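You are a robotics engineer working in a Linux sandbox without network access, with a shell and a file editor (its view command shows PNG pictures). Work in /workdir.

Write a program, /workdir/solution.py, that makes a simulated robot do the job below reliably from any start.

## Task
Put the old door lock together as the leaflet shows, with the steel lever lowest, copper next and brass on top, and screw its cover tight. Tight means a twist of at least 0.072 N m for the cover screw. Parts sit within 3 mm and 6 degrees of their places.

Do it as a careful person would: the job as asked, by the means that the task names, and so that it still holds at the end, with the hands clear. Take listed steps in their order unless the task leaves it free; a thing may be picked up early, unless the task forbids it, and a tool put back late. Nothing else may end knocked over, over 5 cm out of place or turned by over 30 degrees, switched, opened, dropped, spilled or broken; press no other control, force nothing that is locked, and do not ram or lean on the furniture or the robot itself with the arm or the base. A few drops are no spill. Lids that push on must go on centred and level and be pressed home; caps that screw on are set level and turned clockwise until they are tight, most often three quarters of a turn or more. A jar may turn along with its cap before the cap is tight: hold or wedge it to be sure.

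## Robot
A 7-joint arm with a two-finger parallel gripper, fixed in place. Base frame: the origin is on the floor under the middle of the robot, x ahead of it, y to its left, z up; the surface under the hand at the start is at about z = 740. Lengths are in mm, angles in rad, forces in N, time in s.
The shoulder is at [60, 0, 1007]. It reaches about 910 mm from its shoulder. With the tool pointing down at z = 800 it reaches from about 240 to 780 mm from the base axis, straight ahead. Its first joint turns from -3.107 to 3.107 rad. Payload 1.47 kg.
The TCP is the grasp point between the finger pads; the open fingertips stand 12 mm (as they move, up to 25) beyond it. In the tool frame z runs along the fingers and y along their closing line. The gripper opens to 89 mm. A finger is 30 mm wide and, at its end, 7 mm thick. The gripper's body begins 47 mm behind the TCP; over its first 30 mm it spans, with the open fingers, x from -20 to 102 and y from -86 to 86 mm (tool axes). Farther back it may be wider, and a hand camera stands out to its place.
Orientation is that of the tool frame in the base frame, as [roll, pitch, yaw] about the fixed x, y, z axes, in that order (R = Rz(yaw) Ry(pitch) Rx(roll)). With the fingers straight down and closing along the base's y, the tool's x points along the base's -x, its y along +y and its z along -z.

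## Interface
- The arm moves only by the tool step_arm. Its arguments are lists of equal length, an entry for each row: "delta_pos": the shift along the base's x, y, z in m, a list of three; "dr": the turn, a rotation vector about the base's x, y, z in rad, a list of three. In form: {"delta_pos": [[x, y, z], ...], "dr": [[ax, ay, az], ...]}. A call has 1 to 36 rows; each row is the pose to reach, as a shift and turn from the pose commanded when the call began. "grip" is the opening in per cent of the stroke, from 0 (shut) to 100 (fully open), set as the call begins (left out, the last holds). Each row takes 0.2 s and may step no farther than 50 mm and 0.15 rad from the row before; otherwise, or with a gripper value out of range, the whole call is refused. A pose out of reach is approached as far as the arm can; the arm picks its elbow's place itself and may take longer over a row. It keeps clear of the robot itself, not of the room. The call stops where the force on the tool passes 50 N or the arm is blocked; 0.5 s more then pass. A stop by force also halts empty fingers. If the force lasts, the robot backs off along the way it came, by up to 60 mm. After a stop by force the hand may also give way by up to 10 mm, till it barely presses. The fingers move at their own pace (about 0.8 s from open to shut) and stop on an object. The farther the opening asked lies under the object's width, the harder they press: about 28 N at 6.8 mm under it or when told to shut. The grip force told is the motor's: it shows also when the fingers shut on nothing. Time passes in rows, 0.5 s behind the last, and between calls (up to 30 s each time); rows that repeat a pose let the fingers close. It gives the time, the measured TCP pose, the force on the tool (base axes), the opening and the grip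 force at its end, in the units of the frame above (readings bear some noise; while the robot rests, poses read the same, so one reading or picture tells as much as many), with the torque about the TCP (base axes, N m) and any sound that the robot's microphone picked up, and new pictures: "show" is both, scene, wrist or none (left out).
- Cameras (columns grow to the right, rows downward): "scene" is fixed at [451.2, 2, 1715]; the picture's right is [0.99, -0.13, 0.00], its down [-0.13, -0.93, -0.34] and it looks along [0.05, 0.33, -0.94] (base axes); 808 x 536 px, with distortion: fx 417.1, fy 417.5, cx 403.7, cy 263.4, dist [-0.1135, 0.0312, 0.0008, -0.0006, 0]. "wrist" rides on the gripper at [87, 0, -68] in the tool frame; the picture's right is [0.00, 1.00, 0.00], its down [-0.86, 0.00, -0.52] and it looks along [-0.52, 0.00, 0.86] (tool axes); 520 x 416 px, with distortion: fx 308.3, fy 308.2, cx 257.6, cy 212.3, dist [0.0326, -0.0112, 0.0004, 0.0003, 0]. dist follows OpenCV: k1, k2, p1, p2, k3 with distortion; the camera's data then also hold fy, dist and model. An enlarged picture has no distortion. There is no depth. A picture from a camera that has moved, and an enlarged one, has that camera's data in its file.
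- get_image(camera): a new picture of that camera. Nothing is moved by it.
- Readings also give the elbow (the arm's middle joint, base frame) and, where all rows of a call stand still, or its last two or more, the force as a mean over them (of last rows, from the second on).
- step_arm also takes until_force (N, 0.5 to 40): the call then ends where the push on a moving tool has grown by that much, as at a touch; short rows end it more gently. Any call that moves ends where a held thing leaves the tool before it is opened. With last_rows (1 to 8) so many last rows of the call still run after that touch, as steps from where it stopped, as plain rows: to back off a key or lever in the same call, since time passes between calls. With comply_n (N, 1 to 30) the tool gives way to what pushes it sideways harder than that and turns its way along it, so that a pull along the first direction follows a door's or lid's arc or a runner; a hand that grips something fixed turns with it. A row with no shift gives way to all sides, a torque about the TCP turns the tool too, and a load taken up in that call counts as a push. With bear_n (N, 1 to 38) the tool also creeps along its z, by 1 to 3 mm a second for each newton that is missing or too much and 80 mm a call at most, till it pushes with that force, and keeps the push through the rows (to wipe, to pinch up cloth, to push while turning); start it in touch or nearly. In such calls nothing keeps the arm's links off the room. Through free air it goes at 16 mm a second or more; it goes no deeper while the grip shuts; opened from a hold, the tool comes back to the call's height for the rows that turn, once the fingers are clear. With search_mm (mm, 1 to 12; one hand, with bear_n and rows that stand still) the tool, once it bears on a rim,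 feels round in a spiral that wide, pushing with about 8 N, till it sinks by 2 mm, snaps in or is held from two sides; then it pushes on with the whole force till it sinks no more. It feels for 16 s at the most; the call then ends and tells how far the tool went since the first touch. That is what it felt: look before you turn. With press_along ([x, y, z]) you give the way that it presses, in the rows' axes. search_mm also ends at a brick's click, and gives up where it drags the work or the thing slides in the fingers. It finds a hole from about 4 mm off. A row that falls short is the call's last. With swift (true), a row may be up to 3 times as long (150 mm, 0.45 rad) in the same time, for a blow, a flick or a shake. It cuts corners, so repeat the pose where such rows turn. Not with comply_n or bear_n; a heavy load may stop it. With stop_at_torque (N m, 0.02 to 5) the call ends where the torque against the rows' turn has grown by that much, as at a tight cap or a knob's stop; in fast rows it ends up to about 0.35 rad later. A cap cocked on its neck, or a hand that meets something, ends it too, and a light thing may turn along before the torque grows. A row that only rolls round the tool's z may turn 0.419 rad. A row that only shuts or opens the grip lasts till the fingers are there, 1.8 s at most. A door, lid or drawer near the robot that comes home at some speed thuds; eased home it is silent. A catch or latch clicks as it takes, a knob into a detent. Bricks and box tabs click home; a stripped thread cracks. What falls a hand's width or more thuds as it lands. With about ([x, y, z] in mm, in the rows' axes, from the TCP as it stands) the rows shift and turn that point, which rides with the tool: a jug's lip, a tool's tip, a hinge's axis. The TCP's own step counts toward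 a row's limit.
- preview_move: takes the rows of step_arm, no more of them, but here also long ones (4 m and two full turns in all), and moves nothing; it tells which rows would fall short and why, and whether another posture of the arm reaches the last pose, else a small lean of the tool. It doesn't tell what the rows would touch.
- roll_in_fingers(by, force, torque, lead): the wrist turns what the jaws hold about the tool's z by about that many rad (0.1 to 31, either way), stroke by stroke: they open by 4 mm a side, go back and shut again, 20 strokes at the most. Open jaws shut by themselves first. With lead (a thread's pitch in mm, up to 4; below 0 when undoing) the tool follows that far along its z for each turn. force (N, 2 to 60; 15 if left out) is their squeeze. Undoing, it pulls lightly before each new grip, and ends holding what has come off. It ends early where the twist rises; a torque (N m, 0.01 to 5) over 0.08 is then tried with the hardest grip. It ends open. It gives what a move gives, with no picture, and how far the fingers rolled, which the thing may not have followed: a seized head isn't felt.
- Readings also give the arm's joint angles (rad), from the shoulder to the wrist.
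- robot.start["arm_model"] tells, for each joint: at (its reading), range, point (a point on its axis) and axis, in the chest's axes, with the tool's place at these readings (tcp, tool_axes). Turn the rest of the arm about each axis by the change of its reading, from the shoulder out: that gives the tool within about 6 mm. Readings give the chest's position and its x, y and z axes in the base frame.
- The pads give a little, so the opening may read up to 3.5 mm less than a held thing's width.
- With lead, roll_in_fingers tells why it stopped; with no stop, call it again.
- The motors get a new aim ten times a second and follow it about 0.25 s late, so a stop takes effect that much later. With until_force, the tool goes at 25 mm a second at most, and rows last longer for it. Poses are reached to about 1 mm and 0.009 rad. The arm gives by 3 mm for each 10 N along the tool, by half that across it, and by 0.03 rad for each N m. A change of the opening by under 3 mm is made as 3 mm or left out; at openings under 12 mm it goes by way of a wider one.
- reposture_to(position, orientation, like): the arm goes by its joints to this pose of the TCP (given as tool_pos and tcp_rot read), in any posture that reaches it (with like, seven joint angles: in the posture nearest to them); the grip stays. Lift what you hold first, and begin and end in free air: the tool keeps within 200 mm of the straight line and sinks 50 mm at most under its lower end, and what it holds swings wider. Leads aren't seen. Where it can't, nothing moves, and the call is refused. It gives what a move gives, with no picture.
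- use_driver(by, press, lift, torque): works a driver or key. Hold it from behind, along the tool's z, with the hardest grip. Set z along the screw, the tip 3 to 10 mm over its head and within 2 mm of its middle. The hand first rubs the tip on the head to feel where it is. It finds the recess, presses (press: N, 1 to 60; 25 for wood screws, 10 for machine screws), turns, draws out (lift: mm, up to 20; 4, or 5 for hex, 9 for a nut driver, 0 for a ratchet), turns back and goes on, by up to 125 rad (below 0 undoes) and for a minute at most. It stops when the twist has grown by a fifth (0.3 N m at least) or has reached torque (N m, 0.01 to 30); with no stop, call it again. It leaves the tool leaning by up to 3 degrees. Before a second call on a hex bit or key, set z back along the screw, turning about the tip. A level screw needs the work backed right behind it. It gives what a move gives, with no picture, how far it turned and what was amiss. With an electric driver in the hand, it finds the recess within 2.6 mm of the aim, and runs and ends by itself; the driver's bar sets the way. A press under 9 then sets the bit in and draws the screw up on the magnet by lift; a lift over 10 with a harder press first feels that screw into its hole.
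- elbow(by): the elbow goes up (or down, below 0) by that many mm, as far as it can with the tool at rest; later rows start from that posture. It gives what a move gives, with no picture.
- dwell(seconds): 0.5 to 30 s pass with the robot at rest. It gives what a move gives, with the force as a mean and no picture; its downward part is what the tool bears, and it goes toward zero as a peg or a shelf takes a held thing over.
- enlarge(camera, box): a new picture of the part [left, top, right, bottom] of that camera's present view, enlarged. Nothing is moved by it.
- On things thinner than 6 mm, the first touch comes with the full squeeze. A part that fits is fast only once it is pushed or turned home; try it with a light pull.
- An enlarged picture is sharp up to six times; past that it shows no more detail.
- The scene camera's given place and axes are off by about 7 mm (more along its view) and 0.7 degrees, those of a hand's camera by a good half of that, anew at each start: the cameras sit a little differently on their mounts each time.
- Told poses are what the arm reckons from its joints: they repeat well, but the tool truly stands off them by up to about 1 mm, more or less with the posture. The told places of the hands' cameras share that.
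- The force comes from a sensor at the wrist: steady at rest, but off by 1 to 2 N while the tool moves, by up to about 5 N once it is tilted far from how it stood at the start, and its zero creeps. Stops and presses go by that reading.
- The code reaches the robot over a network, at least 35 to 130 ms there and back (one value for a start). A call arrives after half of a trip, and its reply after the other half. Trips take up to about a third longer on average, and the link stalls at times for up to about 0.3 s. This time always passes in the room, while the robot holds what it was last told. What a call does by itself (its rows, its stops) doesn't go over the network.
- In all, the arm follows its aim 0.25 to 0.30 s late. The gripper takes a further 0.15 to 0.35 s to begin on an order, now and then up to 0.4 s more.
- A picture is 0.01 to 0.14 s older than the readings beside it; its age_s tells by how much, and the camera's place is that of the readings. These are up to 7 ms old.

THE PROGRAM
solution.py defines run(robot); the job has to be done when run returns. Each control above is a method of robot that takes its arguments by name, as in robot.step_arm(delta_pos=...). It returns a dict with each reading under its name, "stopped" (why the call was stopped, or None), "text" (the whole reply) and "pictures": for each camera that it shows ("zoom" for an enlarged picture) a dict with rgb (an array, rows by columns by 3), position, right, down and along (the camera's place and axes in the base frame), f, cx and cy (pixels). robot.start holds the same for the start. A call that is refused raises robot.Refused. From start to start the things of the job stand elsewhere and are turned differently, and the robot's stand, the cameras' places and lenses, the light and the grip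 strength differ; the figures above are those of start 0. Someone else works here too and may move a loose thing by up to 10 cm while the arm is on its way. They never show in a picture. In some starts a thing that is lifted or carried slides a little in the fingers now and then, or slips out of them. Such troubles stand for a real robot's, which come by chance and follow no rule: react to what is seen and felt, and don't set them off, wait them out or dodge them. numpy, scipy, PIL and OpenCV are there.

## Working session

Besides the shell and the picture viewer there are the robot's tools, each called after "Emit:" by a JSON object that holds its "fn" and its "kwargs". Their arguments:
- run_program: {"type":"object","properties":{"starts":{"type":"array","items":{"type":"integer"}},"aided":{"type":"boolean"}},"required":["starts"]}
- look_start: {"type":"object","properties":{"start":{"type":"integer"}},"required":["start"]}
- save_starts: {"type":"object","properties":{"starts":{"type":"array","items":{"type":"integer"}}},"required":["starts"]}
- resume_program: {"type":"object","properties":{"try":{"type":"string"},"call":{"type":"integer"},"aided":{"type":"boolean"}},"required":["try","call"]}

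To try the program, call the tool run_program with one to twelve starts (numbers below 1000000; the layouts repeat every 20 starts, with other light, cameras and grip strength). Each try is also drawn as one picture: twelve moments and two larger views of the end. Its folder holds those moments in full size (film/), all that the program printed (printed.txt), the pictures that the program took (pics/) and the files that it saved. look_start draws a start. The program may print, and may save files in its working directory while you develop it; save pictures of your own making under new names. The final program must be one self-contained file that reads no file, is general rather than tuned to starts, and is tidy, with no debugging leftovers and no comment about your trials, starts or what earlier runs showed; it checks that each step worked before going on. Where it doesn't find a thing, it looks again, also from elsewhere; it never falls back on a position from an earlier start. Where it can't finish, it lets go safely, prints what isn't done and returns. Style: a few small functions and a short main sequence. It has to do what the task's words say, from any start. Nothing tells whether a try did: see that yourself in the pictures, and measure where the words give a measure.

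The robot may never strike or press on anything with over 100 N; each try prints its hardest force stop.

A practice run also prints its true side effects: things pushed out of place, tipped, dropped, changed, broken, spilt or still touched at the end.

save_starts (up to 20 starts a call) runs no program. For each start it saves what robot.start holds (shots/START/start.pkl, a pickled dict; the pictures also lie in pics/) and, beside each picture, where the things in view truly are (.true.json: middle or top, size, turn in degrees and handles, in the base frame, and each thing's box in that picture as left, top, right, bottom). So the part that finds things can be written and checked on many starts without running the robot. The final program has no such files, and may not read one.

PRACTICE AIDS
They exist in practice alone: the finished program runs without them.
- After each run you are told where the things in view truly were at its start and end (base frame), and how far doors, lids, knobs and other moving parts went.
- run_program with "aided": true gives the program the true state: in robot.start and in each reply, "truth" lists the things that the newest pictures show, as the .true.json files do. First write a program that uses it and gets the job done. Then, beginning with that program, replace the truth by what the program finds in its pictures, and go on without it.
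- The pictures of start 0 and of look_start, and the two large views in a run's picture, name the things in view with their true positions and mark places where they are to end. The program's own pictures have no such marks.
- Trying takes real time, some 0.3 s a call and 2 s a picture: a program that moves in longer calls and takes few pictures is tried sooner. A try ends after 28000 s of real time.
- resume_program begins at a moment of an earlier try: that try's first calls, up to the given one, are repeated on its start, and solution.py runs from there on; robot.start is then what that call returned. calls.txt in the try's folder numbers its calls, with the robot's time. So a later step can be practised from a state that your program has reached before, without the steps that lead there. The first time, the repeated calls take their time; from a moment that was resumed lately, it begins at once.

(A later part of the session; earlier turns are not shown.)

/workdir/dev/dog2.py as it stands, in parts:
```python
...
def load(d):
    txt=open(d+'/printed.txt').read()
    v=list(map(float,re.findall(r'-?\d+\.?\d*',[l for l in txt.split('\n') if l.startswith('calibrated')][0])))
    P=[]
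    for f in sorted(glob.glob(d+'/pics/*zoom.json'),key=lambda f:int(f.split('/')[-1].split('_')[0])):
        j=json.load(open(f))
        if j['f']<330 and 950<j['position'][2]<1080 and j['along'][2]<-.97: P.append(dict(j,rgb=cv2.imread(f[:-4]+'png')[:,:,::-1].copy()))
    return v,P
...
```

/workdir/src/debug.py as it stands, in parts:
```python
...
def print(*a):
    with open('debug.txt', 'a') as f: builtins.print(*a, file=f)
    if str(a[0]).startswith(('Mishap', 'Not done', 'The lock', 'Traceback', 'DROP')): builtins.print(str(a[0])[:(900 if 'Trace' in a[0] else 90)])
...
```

```bash
cd /workdir; cat src/d_job.py
```

```text
# ---------------------------------------------------------------- the things on the bench

LEAN, TILT = (0, 5, 10, 15, 20), (-27, -18, -9, 0, 9, 18, 27)
PLAY = 9  # how much wider than a thing the fingers open where there is room


@dataclass
class Grip:
    tips: tuple            # where on the thing the fingertips go
    heading: float         # the camera's side, in the thing's frame
    width: float           # between the pads
    pitches: tuple = (0,)
    rolls: tuple = (0,)

    def hand(self, pitch, roll):
        """The tool's pose in the thing's frame; a leaning hand stands higher, for its fingers' corners."""
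        lift = np.abs(np.sin(np.radians([pitch, roll]))) @ [15, self.width / 2 + 11]
        return (hand_pose(self.tips + lift * UP, self.heading) @ pose(0, 0, 0, roll, 0, 0)
                @ pose(0, 0, 0, 0, pitch, 0) @ pose(0, 0, -fingertips(self.width)))


@dataclass(eq=False)
class Thing:
    name: str
    shape: Shape
    grips: list = ()       # the first is the one to work with; others only serve to lay it where that one can be had
    base: 'Thing' = None   # what it goes into
    seat: tuple = None     # its place there
    hover: float = 20      # the height over its seat from which it is let down
    slack: float = 2.5     # the height over its seat at which it may be let go
    symmetry: int = 1
    lies: tuple = (0, 0, 0)  # how it lies on a flat top
    level: float = 0         # the height of that top over the bench
    in_rack: tuple = None
    pose: np.ndarray = None
    home: np.ndarray = None
    lost: bool = False
    last_seen: tuple = (0, -140)
    blocked: list = field(default_factory=list)

    def __post_init__(self):
        self.grips = [*self.grips, *(replace(grip, heading=grip.heading + 180) for grip in self.grips)]

    def points(self):
        return self.shape.at(self.pose)

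    def turns(self):
        """The turns about its z that leave it as it is."""
        return [spin(k * 360 / self.symmetry) for k in range(self.symmetry)]

    def lying(self, level, *tilt):
        """Its pose with its middle over the origin, on a top at that level and then tilted."""
        return pose(0, 0, level, *tilt) @ pose(*-self.shape.middle[:2]) @ pose(*self.lies)

    def sits(self, place, shift=2.5, turn=5):
        off = norm(apply(self.pose, self.shape.middle) - apply(place, self.shape.middle))
        return off < shift and any(norm(turn_of(inv(place) @ self.pose @ S)) < turn for S in self.turns())


def lock_parts(case):
    """The parts in the leaflet's order."""
    cover = Thing('cover', COVER, [Grip((0, -4.5, 5), 180, 7)], case, (0, 0, 16.5), hover=13)
    levers = [Thing(f'{name} lever', lever_shape(belly, gate),
                    [Grip((-25, 6 - belly / 2, -1.5), 180, 12 + belly), Grip((-62, 0, 0), 180, 24, TILT)],
                    case, (*PIVOT_AT, z), hover=23 - z, slack=2, level=14)
              for name, belly, gate, z in (('steel', 13.6, 6.9, 3), ('copper', 14.7, 7.7, 6), ('brass', 16, 8.4, 9))]
    return [
        Thing('hub', HUB, [Grip((0, 2, 5), 90, 22, LEAN)], case, (*HUB_AT, 0), hover=22, symmetry=2),
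        Thing('dead bolt', DEAD_BOLT, [Grip((3, 0, -1), 180, 20), Grip((-45, 0, 1), 180, 25.6, TILT, TILT)],
              case, (-20.5, -16, 0), hover=24),
        Thing('latch bolt', LATCH, [Grip((11, 0, 2), 180, 6), Grip((-20, 0, 1), 180, 18, TILT, TILT)],
              case, (-46.5, 30, 0), hover=24, slack=8.5),
        *levers, cover,
        Thing('screw', SCREW, [Grip((0, 0, 13), 150, 8.6)], cover, (*SCREW_AT, -8), hover=18, in_rack=(-77.5, 0, 16)),
        Thing('rose', ROSE, [Grip((0, 6, -1), 90, 46, LEAN)], cover, (*HUB_AT, 3.2), symmetry=12),
        Thing('knob', KNOB, [Grip((0, 0, 50), 90, 50.4)], cover, (*HUB_AT, -13.3), hover=35, symmetry=4,
              in_rack=(67.5, 0, 4)),
        Thing('key', KEY, [Grip((0, 0, 48), 180, 4)], cover, (*KEY_AT, -16), hover=26, in_rack=(-12.5, 0, 4))]


def metal(picture, T):
    """What a lever at T is made of, by its colour."""
    face = np.mgrid[-36:-8:2, -8:9:2, 3:4].reshape(3, -1).T
    pixels = np.float32(picture.project(apply(inv(picture.camera) @ T, face)))
    red, green, blue = np.median(cv2.remap(picture.rgb, pixels[None], None, cv2.INTER_LINEAR)[0], axis=0) + 1
    return 'steel' if blue > 0.6 * red else 'brass' if green > 0.6 * red else 'copper'


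def best(fits):
    return max(fits, key=lambda found: found[1])


# ---------------------------------------------------------------- finding and carrying them

SPOTS = (-210, 130), (-210, -70), (0, -140), (240, -90), (240, 130), (20, 150)  # looked at, about the case
FALLEN = ((0,), (14,), (28,), (42,), (18, 0, 18, 0), (18, 0, -18, 0), (24, 0, 34, 0), (24, 0, -34, 0),
          (20, 28, 0, 0), (20, -28, 0, 0))  # the levels and tilts at which a lost thing is looked for


class Bench:
    def __init__(self, robot):
        self.hand, self.table, self.load, self.held = Hand(robot), 740, None, None
        self.case, self.rack, self.leaflet = Thing('case', CASE), Thing('rack', RACK), Thing('leaflet', LEAFLET)
        self.driver = Thing('screwdriver', DRIVER, [Grip((148, 0, -13), 180, 32, (60, 55), (0, 8, -8)),
                                                    Grip((148, 0, -10), 180, 32, TILT)], lies=(0, 0, 7.5, 0, -2.7, 0))
        self.parts = lock_parts(self.case)
        self.screw, self.twist = next(part for part in self.parts if part.shape is SCREW), 0
        self.todo, self.distances = list(self.parts), cycle((260, 220, 330))
        self.things = [self.case, self.leaflet, self.rack, self.driver, *self.parts]

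    def known(self, but):
        return [thing for thing in self.things if thing.pose is not None and thing is not but]

    def obstacles(self, but):
        return np.concatenate([thing.points() for thing in self.known(but)])

    def sight(self, thing, T, sigma, pictures=None, frame=None):
        """Where a thing expected at T is seen, past the others and the fingers, and how well it fits."""
        pictures = pictures or [self.hand.look(thing.shape.at(T), 3 + 2 * max(sigma[:3]))]
        others = [(other.shape, other.pose) for other in self.known(thing)] + self.hand.fingers()
        return locate(pictures, thing.shape, T, sigma, others, frame)

    def travel(self, goal):
        """Up, across and down, no higher than the hand and its load need to clear all that is known."""
        hand, points = self.hand, self.obstacles(self.load)
        bodies = [(np.eye(4), hand_boxes(hand.width))]
        if self.load:
            bodies.append((self.held, [self.load.shape.bounds]))

        def across(height, pace):
            return [raised(T, max(0, *(height - bottom(T @ body, boxes) for body, boxes in bodies)))
                    for T in [hand.pose] + path(hand.pose, goal, pace)]
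        for height in self.table + np.arange(45, 300, 10):
            if not any(clash(T @ body, boxes, points, 5) for T in across(height, 12) for body, boxes in bodies):
                break
        way = across(height, 30)
        hand.run_along(path(hand.pose, way[0], 15) + way + path(way[-1], goal, 15))

    def find_case(self):
        """Looks down at the bench, first ahead and then to the sides, until the case shows."""
        hand, side = self.hand, bearing(self.hand.pose[:3, 3])
        for swing in 0, 35, -35, 70, -70, 15, -15, 105, -105:
            spot = spin(side + swing) @ pose(560, 0, self.table + FLOOR)
            T = hand.viewpoint(spot[:3, 3], 420)
            if swing == 0:
                hand.read(hand.robot.reposture_to(position=T[:3, 3].tolist(), like=[np.radians(side), -0.3, 0, 2, 0, 1, 0],
                                                  orientation=Rotation.from_matrix(T[:3, :3]).as_euler('xyz').tolist()))
            hand.go(T)
            score, x = guesses(hand.look(), CASE, spot, spot, np.array([80, 100, 0.1, 0.1, 0.1, 1e3]), (), 1)[0][0]
            if score > 0.1:
                T = spot @ pose(*x)
                close = [hand.look(CASE.at(T), 25)]
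                T, fit = best(self.sight(self.case, raised(T, z) @ spin(turn), [4, 4, 3, 0.3, 0.3, 1.5], close)
                              for z in (-8, 0, 8) for turn in (0, 180))
                if fit > 0.45:
                    return T
        raise Trouble('the case was not found')

    def calibrate(self, rough):
        """Finds how the camera sits on the hand, from turns of the wrist over the case and a touch of its floor."""
        hand, views = self.hand, []
        side, over = bearing(rough[:3, 0]), apply(rough, (-10, -10, 80))
        for heading, height in (90, 70), (90, 0), (-10, 0), (190, 0):
            hand.go(hand_pose(over + height * UP, side + heading))
            close = [hand.look(CASE.at(rough), 15)]
            T, _ = best(self.sight(self.case, raised(rough, z), [6, 6, 3, 0.5, 0.5, 1], close) for z in (-8, -4, 0, 4, 8))
            T, fit = self.sight(self.case, T, [1, 1, 1, 0.5, 0.5, 0.5], close)
            if fit > 0.4:
                views.append((close[0].camera, T))
                rough = raised(rough, (T - rough)[2, 3])
        if len(views) < 3:
            raise Trouble('the case could not be measured')
        marks, sigma = CASE.points[::200], np.r_[5, 5, 5, 0.5, 0.5, 0.5, 10, 10, 10, 0.5, 0.5, 2]

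        def misses(x):
            seen = [apply(camera @ pose(*x[:6]) @ inv(camera) @ T, marks) for camera, T in views]
            return np.r_[x / sigma, np.ravel(seen - apply(rough @ pose(*x[6:]), marks))]
        x = least_squares(misses, np.zeros(12)).x
        case = rough @ pose(*x[6:])
        floor = hand_pose(apply(case, (-12, -14, 0)) + fingertips(14) * UP, side + 180)
        hand.grip(14)
        hand.go(raised(floor, 30))
        error = hand.lower(floor, beyond=15)
        hand.rise(40)
        if abs(error) > 12:
            raise Trouble('the floor of the case was not felt where it was seen')
        hand.mount = inv(hand.told_camera) @ pose(0, 0, -error) @ hand.told_camera @ pose(*x[:6])
        self.table = case[2, 3] + error - FLOOR
        self.case.pose = pose(*case[:2, 3], self.table + FLOOR) @ spin(bearing(case[:3, 0]))

    def look_over(self, place, distance):
        """A picture from straight over a place about the case, and that place's frame on the bench."""
        spot = self.case.pose @ pose(*place, -FLOOR)
        self.travel(self.hand.viewpoint(spot[:3, 3], distance))
        self.hand.grip(STROKE)
        return self.hand.look(), spot

    def find_leaflet(self):
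        """The leaflet leans behind the case, where the hand has to keep clear of it."""
        for distance in 420, 500:
            picture, spot = self.look_over((0, 170), distance)
            T, fit = self.sight(self.leaflet, spot @ pose(0, 35), [70, 25, 0.1, 0, 0, 7], [picture], spot @ pose(0, 35))
            if fit > 0.3:
                self.leaflet.pose = T
                break

    def shown(self, thing, T, picture):
        """The share of a thing at T that the picture would show; only a lost one may lie among another's parts."""
        shape, others = thing.shape, [(other.shape, other.pose) for other in self.known(thing)]
        if not thing.lost and any(clash(place, [other.bounds], apply(T, [shape.middle]), 0) for other, place in others):
            return 0
        return len(picture.outline(shape, T, others)) / len(shape.outline(T, picture.camera[:3, 3]))

    def match(self, thing, tries, sigma, pictures):
        """The pose near one of the tries that the pictures bear out best, with what is hidden counting against it."""
        def near(T, sigma):
            T, fit = self.sight(thing, T, sigma, pictures)
            return T, fit * np.mean([self.shown(thing, T, picture) for picture in pictures])
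        found = best(near(T, sigma) for T in tries)
        return best([found, near(found[0], np.minimum(sigma, 2))])

    def candidates(self, thing, picture, spot):
        """The poses near a spot that a closer look bears out for the thing."""
        shape, rough = thing.shape, []
        for lying in starmap(thing.lying, FALLEN if thing.lost else [[thing.level]]):
            found, _ = guesses(picture, shape, spot, spot @ lying, np.array([75, 60, 0.1, 0.1, 0.1, 1e3]), (), 4)
            rough += [(score, spot @ pose(*x), lying) for score, x in found
                      if score > 0.16 and self.shown(thing, spot @ pose(*x) @ lying, picture) > 0.7]
        for _, place, lying in sorted(rough, key=lambda guess: -guess[0])[:6]:
            close = [self.hand.look(shape.at(place @ lying), 15)]
            sigma = [6, 6, 5, 4, 4, 5] if thing.lost else [2.5, 2.5, 1, 0.5, 0.5, 3]
            T, fit = self.match(thing, [place @ lying, place @ spin(180) @ lying], sigma, close)
            if 'lever' not in thing.name or thing.name.startswith(metal(close[0], T)):
                yield T, fit

    def survey(self, wanted, places=SPOTS, distance=300):
        """Looks over places about the case until the wanted things are clearly seen."""
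        fits = {self.rack if thing.in_rack else thing: 0.45 for thing in wanted}
        for thing in *wanted, *fits:
            thing.pose = None
        for place in places:
            missing = sorted((thing for thing in fits if fits[thing] < 0.6), key=lambda thing: -thing.shape.radius)
            if not missing:
                break
            picture, spot = self.look_over(place, distance)
            for thing in missing:
                for T, fit in self.candidates(thing, picture, spot):
                    if fit > fits[thing]:
                        thing.pose, fits[thing] = T, fit
                    if fit > 0.6:
                        break
        if self.rack.pose is not None:
            outward = self.rack.pose[:3, 0] @ (self.rack.pose - self.case.pose)[:3, 3] > 0
            for thing in wanted:
                if thing.in_rack:
                    thing.pose = self.rack.pose @ spin(0 if outward else 180) @ pose(*thing.in_rack)

    def lose(self, thing):
        """Notes that a thing is not where it was; it may have fallen on others."""
        thing.last_seen = apply(inv(self.case.pose) @ thing.pose, thing.shape.middle)[:2]
        thing.pose, thing.lost = None, True

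    def search(self, thing):
        """Looks for a missing thing, first where it was last seen and each time from another height."""
        places = sorted([thing.last_seen, *SPOTS], key=lambda place: norm(np.subtract(place, thing.last_seen)))
        wanted = [part for part in self.todo if part.in_rack] if thing.in_rack else [thing]
        self.survey(wanted, places, next(self.distances))
        if thing.pose is not None and thing.lost and not thing.in_rack:
            thing.pose = self.inspect(thing)
        if thing.pose is None:
            raise Trouble('it was not found')

    def inspect(self, thing):
        """A thing's pose as seen from two sides; it is taken to lie flat on the bench unless they show otherwise."""
        T, middle, pictures = thing.pose, apply(thing.pose, thing.shape.middle), []
        for side in -60, 60:
            self.travel(self.hand.viewpoint(middle + side * unit(np.cross(UP, middle)), 200))
            pictures.append(self.hand.look(thing.points(), 20))
        for step in 14, 7:
            tilts = step * np.array([(0, 0), (0, 1), (0, -1), (0, 2), (0, -2), (1.5, 0), (-1.5, 0)])
            tries = [raised(T, z) @ pose(*thing.shape.middle, *tilt, 0) @ pose(*-thing.shape.middle)
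                     for z in (0, -step / 2, step / 2) for tilt in tilts]
            T, fit = self.match(thing, tries, [8, 8, 4, 4, 4, 5], pictures)
        flat = pose(*apply(T, thing.shape.middle)[:2], self.table) @ spin(bearing(T[:3, 0])) @ thing.lying(0)
        flat, flat_fit = self.match(thing, [flat], [3, 3, 0.7, 0, 0, 3], pictures)
        if thing is self.driver:
            T = T @ pose(0, 0, 0, bearing([T[2, 2], -T[2, 1]]), 0, 0)
        return None if fit < 0.36 else flat if flat_fit > 0.87 * fit else T

    def plan(self, thing):
        """The plainest grip that the arm reaches, clear of other things and unlike those that were blocked."""
        points, options = self.obstacles(thing), []
        points = points[(norm(points - thing.pose[:3, 3], axis=1) < 300) & (points[:, 2] > self.table + 3)]
        for (rank, grip), turn, play in product(enumerate(thing.grips), thing.turns(), (PLAY, 5)):
            for pitch, roll in product(grip.pitches, grip.rolls):
                T, boxes = thing.pose @ turn @ grip.hand(pitch, roll), hand_boxes(grip.width + play)
                if self.hand.reaches(T):
                    cost = 100 + 10 * rank + abs(pitch) if rank else abs(pitch - grip.pitches[0])
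                    cost += abs(roll) + abs(wrist_roll(T)) / 30 + 50 * max(0, self.table - 3 - bottom(T, boxes))
                    cost += np.log1p([clash(T, boxes, points, margin) for margin in (0.5, 2, 6)]) @ [200, 30, 10]
                    cost += sum(150 for B in thing.blocked if norm((B - T)[:3, 3]) + norm(turn_of(inv(B) @ T)) < 15)
                    options.append((cost + 10 * (PLAY - play), turn, grip, grip.hand(pitch, roll), play))
        if not options:
            self.lose(thing)
            raise Trouble('it is out of reach')
        _, turn, *chosen = min(options, key=lambda option: option[0])
        thing.pose = thing.pose @ turn
        return chosen

    def pick(self, thing):
        """Takes the thing up and returns the grip that holds it."""
        hand = self.hand
        if thing.pose is None:
            self.search(thing)
        grip, G, play = self.plan(thing)
        closing = (thing.pose @ G)[:3, 1]
        up, clear = unit(UP - closing * closing[2]), thing.shape.high[2] - grip.tips[2]
        hand.grip(grip.width + play)
        self.travel(pose(*up * (clear + 30)) @ thing.pose @ G)
        for doubt in 3, 1:
            tip = doubt * ('lever' in thing.name)
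            T, fit = self.sight(thing, thing.pose, [doubt, doubt, 0.5 + tip / 3, tip, tip + 0.2, doubt])
            if fit < 0.4:
                self.lose(thing)
                raise Trouble('it was no longer where it had been seen')
            thing.pose = T
            hand.go(pose(*up * (clear + 6)) @ T @ G, pace=10)
        if hand.lower(T @ G, up=up) > 3.5:
            thing.blocked.append(T @ G)
            self.lose(thing)
            raise Trouble('something was in the way of the fingers')
        hand.grip(0)
        self.held = inv(hand.pose) @ T
        if abs(hand.width - grip.width) > 3.5:
            self.lose(thing)
            raise Trouble('the fingers did not shut on it')
        if thing.home is None:
            thing.home = T if grip is thing.grips[0] or thing.in_rack else self.free_place(thing)
        self.load = thing
        if not hand.rise(40):
            raise Trouble(hand.reply['stopped'])
        self.measure()
        return grip

    def measure(self, *more):
        """Measures how the load sits in the fingers, in a new picture and any more; returns the new one."""
        hand, thing = self.hand, self.load
        if hand.width < 1.5:
            raise Trouble('it is not in the fingers')
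        frame = hand.pose @ pose(0, 0, fingertips(hand.width) - 3)
        pictures = [hand.look(thing.shape.at(hand.pose @ self.held), 10), *more]

        def near(T, sigma=(1, 0.8, 0.5, 0.7, 1.2, 1.2)):
            return self.sight(thing, T, sigma, pictures, frame)
        T, fit = near(hand.pose @ self.held)
        for _ in range(3):
            slid = best(near(near(T, sigma)[0]) for sigma in ([4, 1, 4, 1, 6, 2], [2, 3, 3, 6, 2, 2]))
            if slid[1] < 1.12 * fit:
                break
            T, fit = slid
        if fit > 0.35:
            self.held = inv(hand.pose) @ T
        thing.pose = hand.pose @ self.held
        return pictures[0]

    def aim(self, base):
        """Measures the load and what it goes into from one place, so that the camera's errors cancel."""
        picture = self.hand.look(base.points(), 12)
        T, fit = self.sight(base, base.pose, [0.7, 0.7, 0.4, 0.1, 0.1, 0.3], [picture, self.measure(picture)])
        return T if fit > 0.35 else base.pose

    def put(self, base, seat):
        """Lets the load down into its seat on the base, feeling for the way in where it is stopped, and lets go."""
        hand, thing = self.hand, self.load
        self.travel(raised(base.pose @ seat, thing.hover) @ inv(self.held))
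        for _ in range(3):
            place = self.aim(base) @ seat
            goal = place @ inv(self.held)
            hand.settle(raised(goal, thing.hover - 3))
            if hand.lower(goal, beyond=3) > thing.slack:
                hand.follow([hand.pose] * 10, bear_n=5, search_mm=2, press_along=(-UP).tolist())
            if (hand.pose - goal)[2, 3] < thing.slack:
                self.let_go()
                return place
            hand.go(raised(goal, thing.hover), pace=8)
        raise Trouble('it does not go in')

    def let_go(self):
        """Opens the fingers a little and draws them up."""
        if self.load:
            self.load.pose, self.load = self.hand.pose @ self.held, None
        self.hand.grip(self.hand.width + 5)
        self.hand.rise(35)

    def check(self, thing, place, **tolerances):
        """Makes sure that the thing is seen in its place, if need be from elsewhere."""
        for doubt in 1, 3:
            T, fit = self.sight(thing, place, doubt * np.array([1, 1, 1, 1, 1, 2]))
            thing.pose = T if fit > 0.35 else thing.pose
            if fit > 0.35 and thing.sits(place, **tolerances):
                return
            self.travel(self.hand.viewpoint(apply(place, thing.shape.middle), 220))
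        raise Trouble('it is not seen in its place')

    def free_place(self, thing):
        """A pose with room for the thing's working grip: for the tool close by, for a part behind the case."""
        if thing is self.driver:
            places = [pose(*shift) @ thing.pose for width in (30, 60) for shift in oval(0, 0, width)[::4]]
        else:
            places = [self.case.pose @ pose(x, 110, -FLOOR) for x in sorted(range(-60, 140, 20), key=abs)]
        grip, points = thing.grips[0], self.obstacles(thing)
        return min(places, key=lambda T: clash(T, [thing.shape.bounds], points, 16)
                   + clash(T @ grip.hand(grip.pitches[0], 0), hand_boxes(grip.width + PLAY), points, 6))

    def put_back(self):
        """Lays the load where it came from."""
        thing = self.load
        base = self.rack if thing.in_rack else self.case
        self.put(base, inv(base.pose) @ thing.home)

    def recover(self):
        """After a mishap: lays back what the hand still holds, and draws it clear."""
        hand, thing = self.hand, self.load
        if thing and hand.holds():
            try:
                return self.put_back()
            except Trouble:
                if hand.holds():
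                    hand.lower(raised(hand.pose, self.table + 20 - hand.pose[2, 3]))
        self.let_go()
        if thing:
            self.lose(thing)

    def take(self, thing):
        """Takes the thing in its working grip; one that lies badly for that is first laid elsewhere."""
        if self.pick(thing) is not thing.grips[0]:
            self.put_back()
            if self.pick(thing) is not thing.grips[0]:
                raise Trouble('there is no room for the fingers')

    def persist(self, step, thing):
        """Does a step, and after a mishap does it anew."""
        for _ in range(8):
            try:
                return step(self, thing)
            except Trouble as trouble:
                print(f'Mishap with the {thing.name}: {trouble}')
                self.recover()
        raise Trouble(f'the {thing.name} could not be handled')


# ---------------------------------------------------------------- the job

SEATED, PITCH = -12.3, 0.7  # the screw's tip under the cover once its head is down, and its thread
TIGHT = 0.17                # N m; well over the 0.072 asked, for the wrist's sensor is noisy


def fit(bench, part):
    """Puts a part into its seat, unless it was lost and has fallen in."""
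    place, missing = part.base.pose @ pose(*part.seat), part.pose is None
    if missing:
        bench.search(part)
    if not (missing and part.sits(place)):
        bench.take(part)
        place = bench.put(part.base, pose(*part.seat))
    bench.check(part, place)
    part.pose = part.base.pose @ pose(*part.seat)


def run_down(bench, screw):
    """Turns the screw in with the fingers, in short strokes that keep clear of the cover's rib."""
    hand, cover, stroke = bench.hand, screw.base, 68
    goal = cover.pose @ hand_pose((*SCREW_AT, 3.2 + fingertips(18)), 150 + stroke / 2)
    hand.grip(18)
    bench.travel(raised(goal, 20))
    screw.pose, _ = bench.sight(screw, screw.pose, [0.5, 0.5, 0, 0, 0, 0])
    goal[:2, 3] = screw.pose[:2, 3]
    hand.settle(raised(goal, 12))
    touch = hand.lower(goal, beyond=3)
    if touch > 3:
        raise Trouble('the fingers do not get down beside it')
    hand.settle(raised(goal, touch + 0.5))
    for _ in range(int(((screw.pose - cover.pose)[2, 3] - SEATED) / PITCH * 360 / stroke)):
        hand.grip(6)
        turned = hand.turn(stroke) and hand.width > 7
        hand.grip(13)
        if not turned or not hand.turn(-stroke):
            break
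    hand.rise(20)
    bench.check(screw, cover.pose @ pose(*SCREW_AT, SEATED), shift=1.5, turn=180)


def sweep(bench, screw):
    """Sets the screwdriver on the screw and turns it as far as the arm can; returns the twist that it held."""
    hand, heading = bench.hand, bearing(screw.pose[:3, 3]) + 152

    def over(T):
        return pose(*apply(T, (0, 0, 20))) @ spin(heading - 180) @ pose(0, 0, 0, 0, -90, 0) @ inv(bench.held)

    def twist(angle):
        tip = hand.pose[:3, :3] @ bench.held[:3, 3]
        if not hand.turn(angle, bear_n=8, press_along=(-UP).tolist(), about=tip.tolist()):
            raise Trouble(hand.reply['stopped'])
        return hand.reply['moment'][2] - zero
    bench.travel(raised(over(screw.pose), 16))
    hand.lift_elbow()
    for height in 8, 5:
        goal = over(bench.aim(screw))
        hand.settle(raised(goal, height))
    zero, held = hand.reply['moment'][2], 0
    hand.lower(goal, beyond=5)
    for _ in range(17):
        if held < TIGHT and twist(6) > TIGHT:
            held = (twist(0) + twist(0)) / 2
    hand.rise(12)
    hand.go(raised(goal, 12))
    return held


def tighten(bench, driver):
    """Tightens the screw with the screwdriver and lays that back."""
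    bench.take(driver)
    for _ in range(8):
        if bench.twist < TIGHT:
            bench.twist = sweep(bench, bench.screw)
    if bench.twist < TIGHT:
        raise Trouble('the screw does not get tight')
    bench.put_back()
    bench.check(driver, driver.home, shift=25, turn=180)


def run(robot):
    bench = Bench(robot)
    try:
        bench.calibrate(bench.find_case())
        bench.find_leaflet()
        bench.survey([bench.driver, *bench.parts])
        for part in bench.parts:
            bench.persist(fit, part)
            if part is bench.screw:
                bench.persist(run_down, part)
                bench.persist(tighten, bench.driver)
            bench.todo.remove(part)
        print(f'The lock is put together; its screw held {bench.twist:.2f} N m.')
    except (Trouble, robot.Refused) as trouble:
        print(f'Not done: {", ".join(part.name for part in bench.todo)}; {trouble}')
        bench.recover()
    bench.hand.rise(120)
```

```bash
cd /workdir; cat src/debug.py; cat src/drop.py; cat dev/brief.sh dev/show.py dev/raw.py dev/insp.py dev/insp2.py dev/base.py dev/sub.py; ls runs | tail -40; df -h . | tail -1
```

```text
# ================================================================ development only
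import pickle, time, traceback
np.set_printoptions(precision=2, suppress=True, linewidth=200)
_locate, _run, LOG, _B = locate, run, [], []
SHAPES = {'CASE': CASE, 'COVER': COVER, 'HUB': HUB, 'DEAD_BOLT': DEAD_BOLT, 'LATCH': LATCH, 'SCREW': SCREW, 'ROSE': ROSE, 'KEY': KEY, 'KNOB': KNOB, 'RACK': RACK, 'DRIVER': DRIVER, 'FINGER': FINGER, 'LEAFLET': LEAFLET}
def _name(shape):
    for k, v in SHAPES.items():
        if v is shape: return k
    return 'LEVER%d' % round(-shape.low[1] - 1) if abs(shape.high[2] - 4) < .1 else 'X'
def _cf(T):
    c = _B[0].case.pose
    return T if c is None else inv(c) @ T
def locate(pictures, shape, T, sigma, others=(), frame=None):
    t = time.process_time()
    R, fit = _locate(pictures, shape, T, sigma, others, frame)
    n = len(LOG)
    LOG.append(dict(pictures=[(p.data, p.mount) for p in pictures], shape=_name(shape), T=T, sigma=sigma, others=[(_name(s), P) for s, P in others], frame=frame, R=R, fit=fit))
    print(f'      [{n}] {_name(shape)} fit {fit:.2f} at {apply(_cf(R), shape.middle).round()} moved {apply(_cf(R), shape.middle) - apply(_cf(T), shape.middle)} {turn_of(inv(T) @ R)} {time.process_time() - t:.1f}s')
    return R, fit
_init = Picture.__init__
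def _picture(self, data, mount):
    _init(self, data, mount)
    self.data, self.mount = dict(data, rgb=cv2.imencode('.jpg', data['rgb'], [cv2.IMWRITE_JPEG_QUALITY, 97, cv2.IMWRITE_JPEG_SAMPLING_FACTOR, cv2.IMWRITE_JPEG_SAMPLING_FACTOR_444])[1]), mount
Picture.__init__ = _picture
def _wrap(owner, name, before=None, after=None):
    f = getattr(owner, name) if owner else globals()[name]
    def g(*a, **k):
        if before: before(*a, **k)
        r = f(*a, **k)
        if after: after(r, *a, **k)
        return r
    setattr(owner, name, g) if owner else globals().__setitem__(name, g)
_N = [0]
def _st(h): r = h.reply; return f"t {r['time']} F {r['force']} M {r['moment']} w {r['width']}"
_TRUE = {}
def _truth(t):
    return [(v['centre'], v['yaw'], 'tilt', v['tilt'], v['foot_top_z']) for k, v in _TRUE.items() if k.endswith(t.name)]
def _spy(s, robot):
    _B.append(s)
    f = robot.enlarge
    def g(**k):
        r = f(**k)
        for v in r.get('truth') or []: _TRUE[v['name']] = v
        return r
    robot.enlarge = g
_wrap(Bench, '__init__', before=_spy)
_wrap(Bench, 'match', after=lambda r, b, t, *a: print('    match', t.name, round(r[1], 2), apply(r[0], t.shape.middle).round(), r[0][:3, 2]))
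_wrap(Hand, 'grip', after=lambda r, h, w: w == 0 and print('   shut', h.width))
_wrap(Hand, 'read', after=lambda r, h, reply: (not r and 'as much as was asked' not in reply['stopped'] and print('   STOP', reply['stopped'][:150], _st(h)), [print('   SOUND', l) for l in reply.get('text', '').split('\n') if l.startswith(('sound', 'heard'))]))
_wrap(Hand, 'lower', after=lambda r, h, goal, **k: print(f'   lowered {r:.2f}', apply(inv(goal), h.pose[:3, 3])[:2], _st(h)))
_wrap(Hand, 'turn', after=lambda r, h, a, **k: print('   stroke', _st(h)) if not k and a > 0 else k and print(f'   turn {a} tip', apply(inv(_B[0].parts[7].pose) @ h.pose, _B[0].held[:3, 3]), _st(h), h.reply['joint angles']))
_wrap(Bench, 'calibrate', after=lambda r, b, rough: print('calibrated', b.case.pose[:3, 3], round(bearing(b.case.pose[:3, 0]), 2), b.hand.mount[:3, 3], turn_of(b.hand.mount)))
_wrap(Bench, 'look_over', before=lambda b, p, d: print('  over', np.round(p), d))
_wrap(Bench, 'survey', after=lambda r, b, w, *a: [print('  found', t.name, None if t.pose is None else (apply(t.pose, t.shape.middle).round(), round(bearing(t.pose[:3, 0]))), _truth(t)) for t in w])
_wrap(Bench, 'plan', after=lambda r, b, t: print('   plan', r[0].tips, 'lean', lean_of(r[1]), 'roll', round(wrist_roll(t.pose @ r[1])), 'play', r[2], 'clash', [int(clash(t.pose @ r[1], hand_boxes(r[0].width + r[2]), b.obstacles(t), m)) for m in (0.5, 2, 6)]))
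_wrap(Bench, 'pick', before=lambda b, t: print('== pick', t.name, b.hand.reply['time']))
_wrap(Bench, 'put', before=lambda b, base, seat: print('== put', b.load.name, b.hand.reply['time']))
_wrap(Hand, 'lift_elbow', before=lambda h: print('   elbow', h.reply['elbow'], h.reply['joint angles']), after=lambda r, h: print('      ->', h.reply['elbow'], h.reply['joint angles']))
_wrap(Bench, 'inspect', after=lambda r, b, t: print('  inspected', t.name, None if r is None else (apply(r, t.shape.middle).round(1), 'z axis', r[:3, 2], round(bearing(r[:3, 0])), 'log', len(LOG) - 1), _truth(t)))
_wrap(Bench, 'free_place', after=lambda r, b, t: print('   free place', _cf(r)[:3, 3]))
_wrap(Bench, 'check', before=lambda b, t, *a, **k: print('   check'))
_wrap(Bench, 'measure', before=lambda b, *a: _N.__setitem__(0, b.held), after=lambda r, b, *a: print('   held', apply(b.held, b.load.shape.middle) - apply(_N[0], b.load.shape.middle), turn_of(b.held @ inv(_N[0])), _st(b.hand)))
_wrap(None, 'run_down', before=lambda b, s: print('== run down', b.hand.reply['time']))
_wrap(None, 'sweep', before=lambda b, s: print('== sweep', b.hand.reply['time']))
_wrap(None, 'guesses', after=lambda r, p, shape, frame, T, sigma, o, c: sigma[5] > 500 and print('    guess', _name(shape), [(round(float(s), 2), *map(int, x[:2])) for s, x in r[0]]))
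def _colour(r, picture, T):
    face = np.mgrid[-36:-8:2, -8:9:2, 3:4].reshape(3, -1).T
    c = np.median(cv2.remap(picture.rgb, np.float32(picture.project(apply(inv(picture.camera) @ T, face)))[None], None, cv2.INTER_LINEAR)[0], axis=0) + 1
    print('    colour', r, c, c[1:] / c[0])
_wrap(None, 'metal', after=_colour)
import builtins
def print(*a):
    with open('debug.txt', 'a') as f: builtins.print(*a, file=f)
    if str(a[0]).startswith(('Mishap', 'Not done', 'The lock', 'Traceback', 'DROP')): builtins.print(str(a[0])[:(900 if 'Trace' in a[0] else 90)])
def run(robot):
    try:
        _run(robot)
    except Exception:
        print(traceback.format_exc())
    finally:
        pickle.dump(LOG, open('log.pkl', 'wb'))


# deliberate releases, to try the recovery
_rng = np.random.default_rng()
_plan = {n: _rng.uniform(0.1, 0.95) for n in ('hub', 'dead bolt', 'latch bolt', 'steel lever', 'copper lever', 'brass lever', 'cover', 'rose', 'screwdriver') if _rng.random() < 0.8}
_along = Hand.run_along
def _run_along(self, poses):
    b = _B[0]
    if b.load is not None and b.load.name in _plan and len(poses) > 4:
        share = _plan.pop(b.load.name)
        way = np.cumsum([norm((B - A)[:3, 3]) for A, B in zip([self.pose] + poses, poses)])
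        k = max(1, int(np.searchsorted(way, share * way[-1] * (0.5 if b.load is b.driver else 1))))
        _along(self, poses[:k])
        T = self.pose @ b.held
        print(f'DROP {b.load.name} share {share:.2f} at {apply(_cf(T), b.load.shape.middle).round()}')
        self.follow([self.pose] * 3, grip=min(100.0, (self.width + 8) / STROKE * 100))
        self.follow([self.pose] * 3, grip=0.0)
        raise Trouble('released')
    _along(self, poses)
Hand.run_along = _run_along
_persist = Bench.persist
def _go_on(self, step, thing):
    if thing.in_rack:
        thing.pose = thing.base.pose @ pose(*thing.seat) if thing is self.screw else thing.pose
        return
    try:
        _persist(self, step, thing)
    except Trouble as t:
        print('Not done:', t)
        if thing.name == 'cover': raise
Bench.persist = _go_on
def sweep(bench, screw):
    heading = bearing(screw.pose[:3, 3]) + 152
    bench.travel(raised(pose(*apply(screw.pose, (0, 0, 20))) @ spin(heading - 180) @ pose(0, 0, 0, 0, -90, 0) @ inv(bench.held), 16))
    return 1
#!/bin/bash
# brief.sh RUN 'from-regex' lines
awk "/$2/{f=1} f" /workdir/runs/$1/debug.txt | grep -v -E '^      \[|guess|    match|    colour|^  over|== pick|   check|STOP' | sed -e 's/ F \[.*\] w/ w/' -e 's/array//g' -e 's/np.float64//g' -e 's/  */ /g' | cut -c1-200 | head -${3:-40}
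"""show.py RUN n,n,n [cols] : overlays of logged fits"""
import sys,pickle,glob
sys.path.insert(0,'/workdir/dev')
exec(''.join(open(f'/workdir/src/{f}.py').read() for f in ('a_shapes','b_vision')))
from sheet import sheet
np.set_printoptions(precision=2,suppress=True,linewidth=200)
LEVER14,LEVER15,LEVER16=lever_shape(13.6,6.9),lever_shape(14.7,7.7),lever_shape(16,8.4)
def log(run): return pickle.load(open(sorted(glob.glob(f"/workdir/runs/{run}/log.pkl") or glob.glob(f"/workdir/runs/{run}*/log.pkl"))[0],"rb"))
def pics(e): return [Picture(dict(d,rgb=cv2.imdecode(d['rgb'],1)),m) for d,m in e['pictures']]
def others(e): return [(globals()[n],P) for n,P in e['others'] if n in globals()]
def draw(pic,shape,T,oth=(),label=''):
    gain=min(3,230/np.percentile(pic.rgb,99))
    im=cv2.resize(np.clip(pic.rgb*gain,0,255).astype(np.uint8),None,fx=2,fy=2,interpolation=cv2.INTER_CUBIC)
    i=pic.outline(shape,T,oth); C=inv(pic.camera)@T
    if len(i):
        w=nearest_edges(pic,shape,i,C,.25)[2]
        for u,k in zip(pic.project(apply(C,shape.points[i])),w): cv2.circle(im,(int(round((u[0]*2+.5)*4)),int(round((u[1]*2+.5)*4))),7,(0,255,0) if k>.3 else (255,0,255),-1,cv2.LINE_AA,2)
    cv2.putText(im,label,(8,34),0,1.1,(255,255,0),2)
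    return im
if __name__=='__main__':
    L=log(sys.argv[1]); ims=[]
    for n in eval('['+sys.argv[2]+']'):
        e=L[n]
        for p in pics(e): ims.append(draw(p,globals()[e['shape']],e['R'],others(e),f"{n} {e['shape']} {e['fit']:.2f}"))
    cols=int(sys.argv[3]) if len(sys.argv)>3 else 3; w=min(1040,2000//cols)
    sheet(ims,'/workdir/pics/a.png',cols,(w,w*4//5))
"""raw.py RUN k,k,k cols : the k-th pictures that the program took"""
import sys,glob,cv2,numpy as np
sys.path.insert(0,'/workdir/dev')
from sheet import sheet
F=sorted(glob.glob(glob.glob(f'/workdir/runs/{sys.argv[1]}*')[0]+'/pics/*.png'),key=lambda f:int(f.split('/')[-1].split('_')[0]))
ims=[]
for k in eval('['+sys.argv[2]+']'):
    im=cv2.imread(F[k])[:,:,::-1]; im=np.ascontiguousarray(np.clip(im*min(3,240/np.percentile(im,99)),0,255).astype(np.uint8)); cv2.putText(im,str(k),(5,20),0,.6,(255,255,0),1); ims.append(im)
cols=int(sys.argv[3]); w=min(1040,2000//cols)
sheet(ims,'/workdir/pics/a.png',cols,(w,w*4//5))
print(len(F))
"""insp.py run... : the flat hypothesis against the logged two-view inspections"""
import sys,re
sys.path.insert(0,'/workdir/dev')
from show import *
for run in sys.argv[1:]:
    L=log(run); txt=open(glob.glob(f'/workdir/runs/{run}/debug.txt')[0]).read()
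    table=float(re.search(r'calibrated \[\s*\S+\s+\S+\s+([\d.]+)',txt).group(1))-21
    for n,e in enumerate(L):
        if list(e['sigma'])!=[2,2,2,3,3,3]: continue
        sh=globals()[e['shape']]; T=e['R']; m=apply(T,sh.middle)
        lies=(0,0,7.5,0,-2.7,0) if sh is DRIVER else (0,0,0)
        flat=pose(*m[:2],table)@spin(bearing(T[:3,0]))@pose(*-sh.middle[:2],0)@pose(*lies)
        F,f=locate(pics(e),sh,flat,[3,3,0.7,0,0,3],others(e))
        singles=[round(locate([p],sh,T,[1,1,0.3,0,0,1],others(e))[1],2) for p in pics(e)]
        print(run,n,e['shape'],'loose %.2f'%e['fit'],'dz %.1f'%(m-apply(flat,sh.middle))[2],T[:3,2],'flat %.2f'%f,'dz %.1f'%(F-flat)[2,3],singles)
"""multi-start inspection offline"""
import sys,re,time
sys.path.insert(0,'/workdir/dev')
from show import *
UP=np.array([0,0,1.])
def best(f): return max(f,key=lambda x:x[1])
def match(sh,T,sigma,P,O):
    T,fit=locate(P,sh,T,sigma,O)
    return T,fit*np.mean([len(p.outline(sh,T,O))/len(p.outline(sh,T,[]))for p in P])
ims=[]
for run,n in (('019_start4',249),('019_start14',239),('019_start0',233),('019_start19',145)):
    L=log(run); e=L[n]; sh=globals()[e['shape']]; P=pics(e); O=others(e); T0=L[n-27]['T']
    t=time.time()
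    found=match(sh,T0,[5,5,3,2,2,4],P,O); print(run,'start %.2f'%found[1])
    for k in range(4):
        T=found[0]; m=apply(T,sh.middle)
        tries=[raised(T,z)@pose(*sh.middle,x,y,0)@pose(*-sh.middle) for z in (0,-7,7) for x,y in ((0,0),(0,-14),(0,14),(0,28),(0,-28),(-20,0),(20,0))]
        new=best(match(sh,T,[8,8,4,5,5,5.1],P,O) for T in tries)
        new=best([new,match(sh,new[0],[2,2,2,3,3,3],P,O)])
        print('  ',k,'%.2f'%new[1],apply(new[0],sh.middle),new[0][:3,2],round(time.time()-t))
        if new[1]<1.05*found[1]: found=best([found,new]); break
        found=new
    for p in P: ims.append(draw(p,sh,found[0],O,f"{run} {n} {found[1]:.2f}"))
sheet(ims,'/workdir/pics/a.png',4,(500,400))
import numpy as np, cv2, pickle
from scipy.spatial.transform import Rotation as Rot

class Arm:
    def __init__(s, robot):
        s.r = robot; s.last = robot.start; s.sync()
    def sync(s):
        s.p = np.array(s.last['tool_pos'], float); s.R = Rot.from_euler('xyz', s.last['tcp_rot']).as_matrix()
    def go(s, p=None, R=None, step=40., ang=0.13, **kw):
        p = s.p if p is None else np.array(p, float); R = s.R if R is None else R
        d = p - s.p; w = Rot.from_matrix(R @ s.R.T).as_rotvec()
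        n = int(max(1, np.ceil(np.linalg.norm(d) / step), np.ceil(np.linalg.norm(w) / ang)))
        k = 0
        while k < n:
            m = min(36, n - k)
            f = [(i + 1) / n for i in range(m)]
            s.last = s.r.step_arm(delta_pos=[(d * a / 1000).tolist() for a in f], dr=[(w * a).tolist() for a in f], **kw)
            k += m
            if s.last['stopped']:
                print('stopped', s.last['stopped']); s.sync(); return s.last
        s.p, s.R = p, R
        return s.last

def down(yaw, tilt=0.):
    """tool down; yaw 0 = tool x along base -x; tilt>0 makes the camera look more straight down"""
    R0 = np.diag([-1., 1, -1])
    return Rot.from_euler('z', yaw, degrees=True).as_matrix() @ R0 @ Rot.from_euler('y', tilt, degrees=True).as_matrix()

CAM_P = np.array([87., 0, -68]); CAM_A = np.array([-0.518, 0, 0.855])
def view_pose(target, dist, R):
    return np.array(target, float) - R @ (CAM_A * dist + CAM_P)
def sub(p,*pairs):
    s=open('/workdir/src/'+p+'.py').read()
    for a,b in pairs:
        assert s.count(a)==1,(a,s.count(a))
        s=s.replace(a,b)
    open('/workdir/src/'+p+'.py','w').write(s)
014_start0
014_start4
015_start1
015_start10
015_start11
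015_start12
015_start13
015_start2
015_start3
015_start5
015_start6
015_start7
015_start8
015_start9
016_start5
017_start5
018_start22
018_start23
018_start25
018_start26
018_start27
018_start31
018_start34
018_start35
018_start36
018_start37
018_start38
018_start39
019_start0
019_start14
019_start16
019_start17
019_start19
019_start4
020_start0
020_start11
020_start17
020_start19
020_start3
020_start8
/dev/vda        252G  4.6G   77G   6% /
```

View /workdir/start0/pics/000_scene.png

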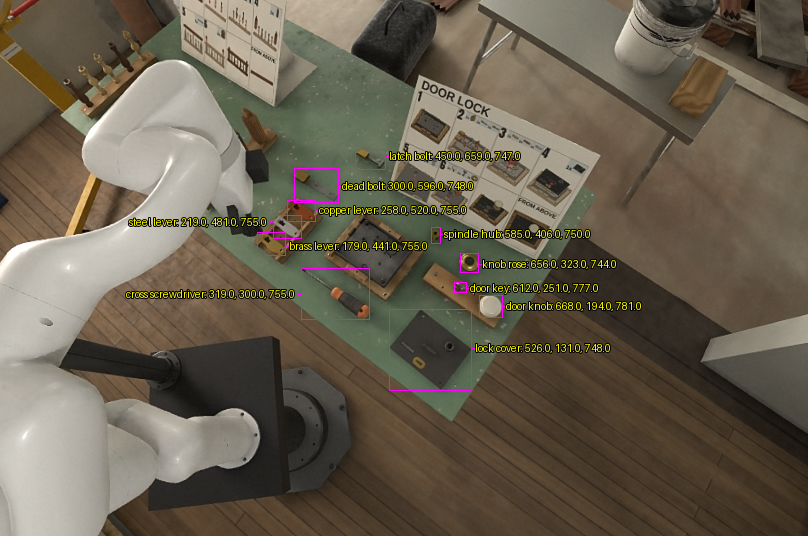

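```bash
cd /workdir; ls runs/020_start8; grep -n "fell short" runs/020_start8/debug.txt | head -3; tail -5 runs/020_start8/calls.txt | cut -c1-300; grep -n -E "elbow|->" runs/020_start8/debug.txt | head; python3 - <<'E'
import pickle,glob
s=pickle.load(open(glob.glob('shots/*/start.pkl')[0],'rb'))
print(s['arm_model'])
E
grep -h -E '^      \[' runs/020_start17/debug.txt | awk '{print $2, $NF}' | sed 's/s$//' | awk '{n[$1]++; t[$1]+=$2} END {for (k in n) print k, n[k], t[k]/n[k]}'; cat src/exp2.py | head -40
```

```text
calls.txt
debug.txt
film
film.png
log.pkl
pics
printed.txt
solution.py
1925:Mishap with the screwdriver: the arm fell short
1960:Mishap with the rose: the arm fell short
1963:Mishap with the rose: the arm fell short
745 1890.7 s step_arm
746 1892.1 s step_arm
747 1893.8 s step_arm
748 1895.0 s step_arm
749 1896.1 s step_arm
{'at': [1.33151, -0.29304, -0.011, 2.23228, -0.00262, 1.20236, -1.81985], 'range': [[-3.05433, 3.05433], [-2.02458, 2.05949], [-3.05433, 3.05433], [-0.05236, 3.15905], [-3.05433, 3.05433], [-1.65806, 3.10669], [-3.05433, 3.05433]], 'point': [[60.0, 0.0, 0.0], [60.0, 0.0, 0.0], [39.9, -82.2, 280.5], [52.4, -33.6, 295.7], [138.1, 303.1, 244.6], [138.1, 303.1, 244.6], [156.8, 376.8, 147.6]], 'axis': [[0.0, 0.0, 1.0], [-0.9715, 0.237, 0.0], [-0.0685, -0.2807, 0.9573], [-0.969, 0.2472, 0.0032], [0.2295, 0.9042, -0.3601], [-0.9692, 0.2463, 0.0008], [-0.0007, 0.0002, -1.0]], 'slides': [False, False, False, False, False, False, False], 'tcp': [156.7, 376.8, -2.2], 'tool_axes': [[-1.0, -0.0002, 0.0007], [-0.0002, 1.0, 0.0002], [-0.0007, 0.0002, -1.0]]}
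RACK 33 0.281818
ROSE 16 0.2
HUB 81 0.197531
DEAD_BOLT 351 0.354416
COVER 85 0.598824
LEVER14 16 0.14375
LEVER15 16 0.1875
CASE 43 0.511628
LEVER16 327 0.278287
DRIVER 19 0.494737
LATCH 569 0.271002
LEAFLET 1 0.2


def run(robot):
    hand = Hand(robot)
    np.set_printoptions(precision=2, suppress=True, linewidth=200)
    def say(tag):
        r = hand.reply
        print(tag, r['time'], r['tool_pos'], r['joint angles'], r['elbow'], r['stopped'])
    grip = Grip((148, 0, -13), 180, 33, (60, 55), (0, 8, -8))
    G = grip.hand(60, 0)
    lying = pose(300, 294, 740) @ spin(-50) @ pose(-101, 0, 7.5, 0, -2.7, 0)
    screw = pose(409, 410, 784)
    heading = bearing(screw[:3, 3]) + 152
    over = pose(*screw[:3, 3]) @ pose(0, 0, 25) @ spin(heading - 180) @ pose(0, 0, 0, 0, -90, 0) @ G
    T = hand.viewpoint(screw[:3, 3], 300)
    hand.read(robot.reposture_to(position=T[:3, 3].tolist(), like=[0.8, -0.3, 0, 2, 0, 1, 0], orientation=Rotation.from_matrix(T[:3, :3]).as_euler('xyz').tolist()))
    hand.grip(33)
    hand.go(raised(over, 60))
    for k in range(3):
        H = raised(over, 60)
        hand.read(robot.reposture_to(position=H[:3, 3].tolist(), like=[-0.653, -0.478, 1.557, 2.224, 0.213, 0.562, -2.496], orientation=Rotation.from_matrix(H[:3, :3]).as_euler('xyz').tolist())); say('bad')
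        hand.go(over); say('over')
        for j in range(k):
            hand.read(robot.elbow(by=100)); say(f'elbow')
        for i in range(17):
            try:
                hand.turn(6, about=(hand.pose[:3, :3] @ inv(G)[:3, 3]).tolist())
            except Trouble as t:
                print(t)
            if i % 3 == 0: say(f'turn {i}')
        hand.go(over); say('back')
        hand.go(raised(over, 60))
```

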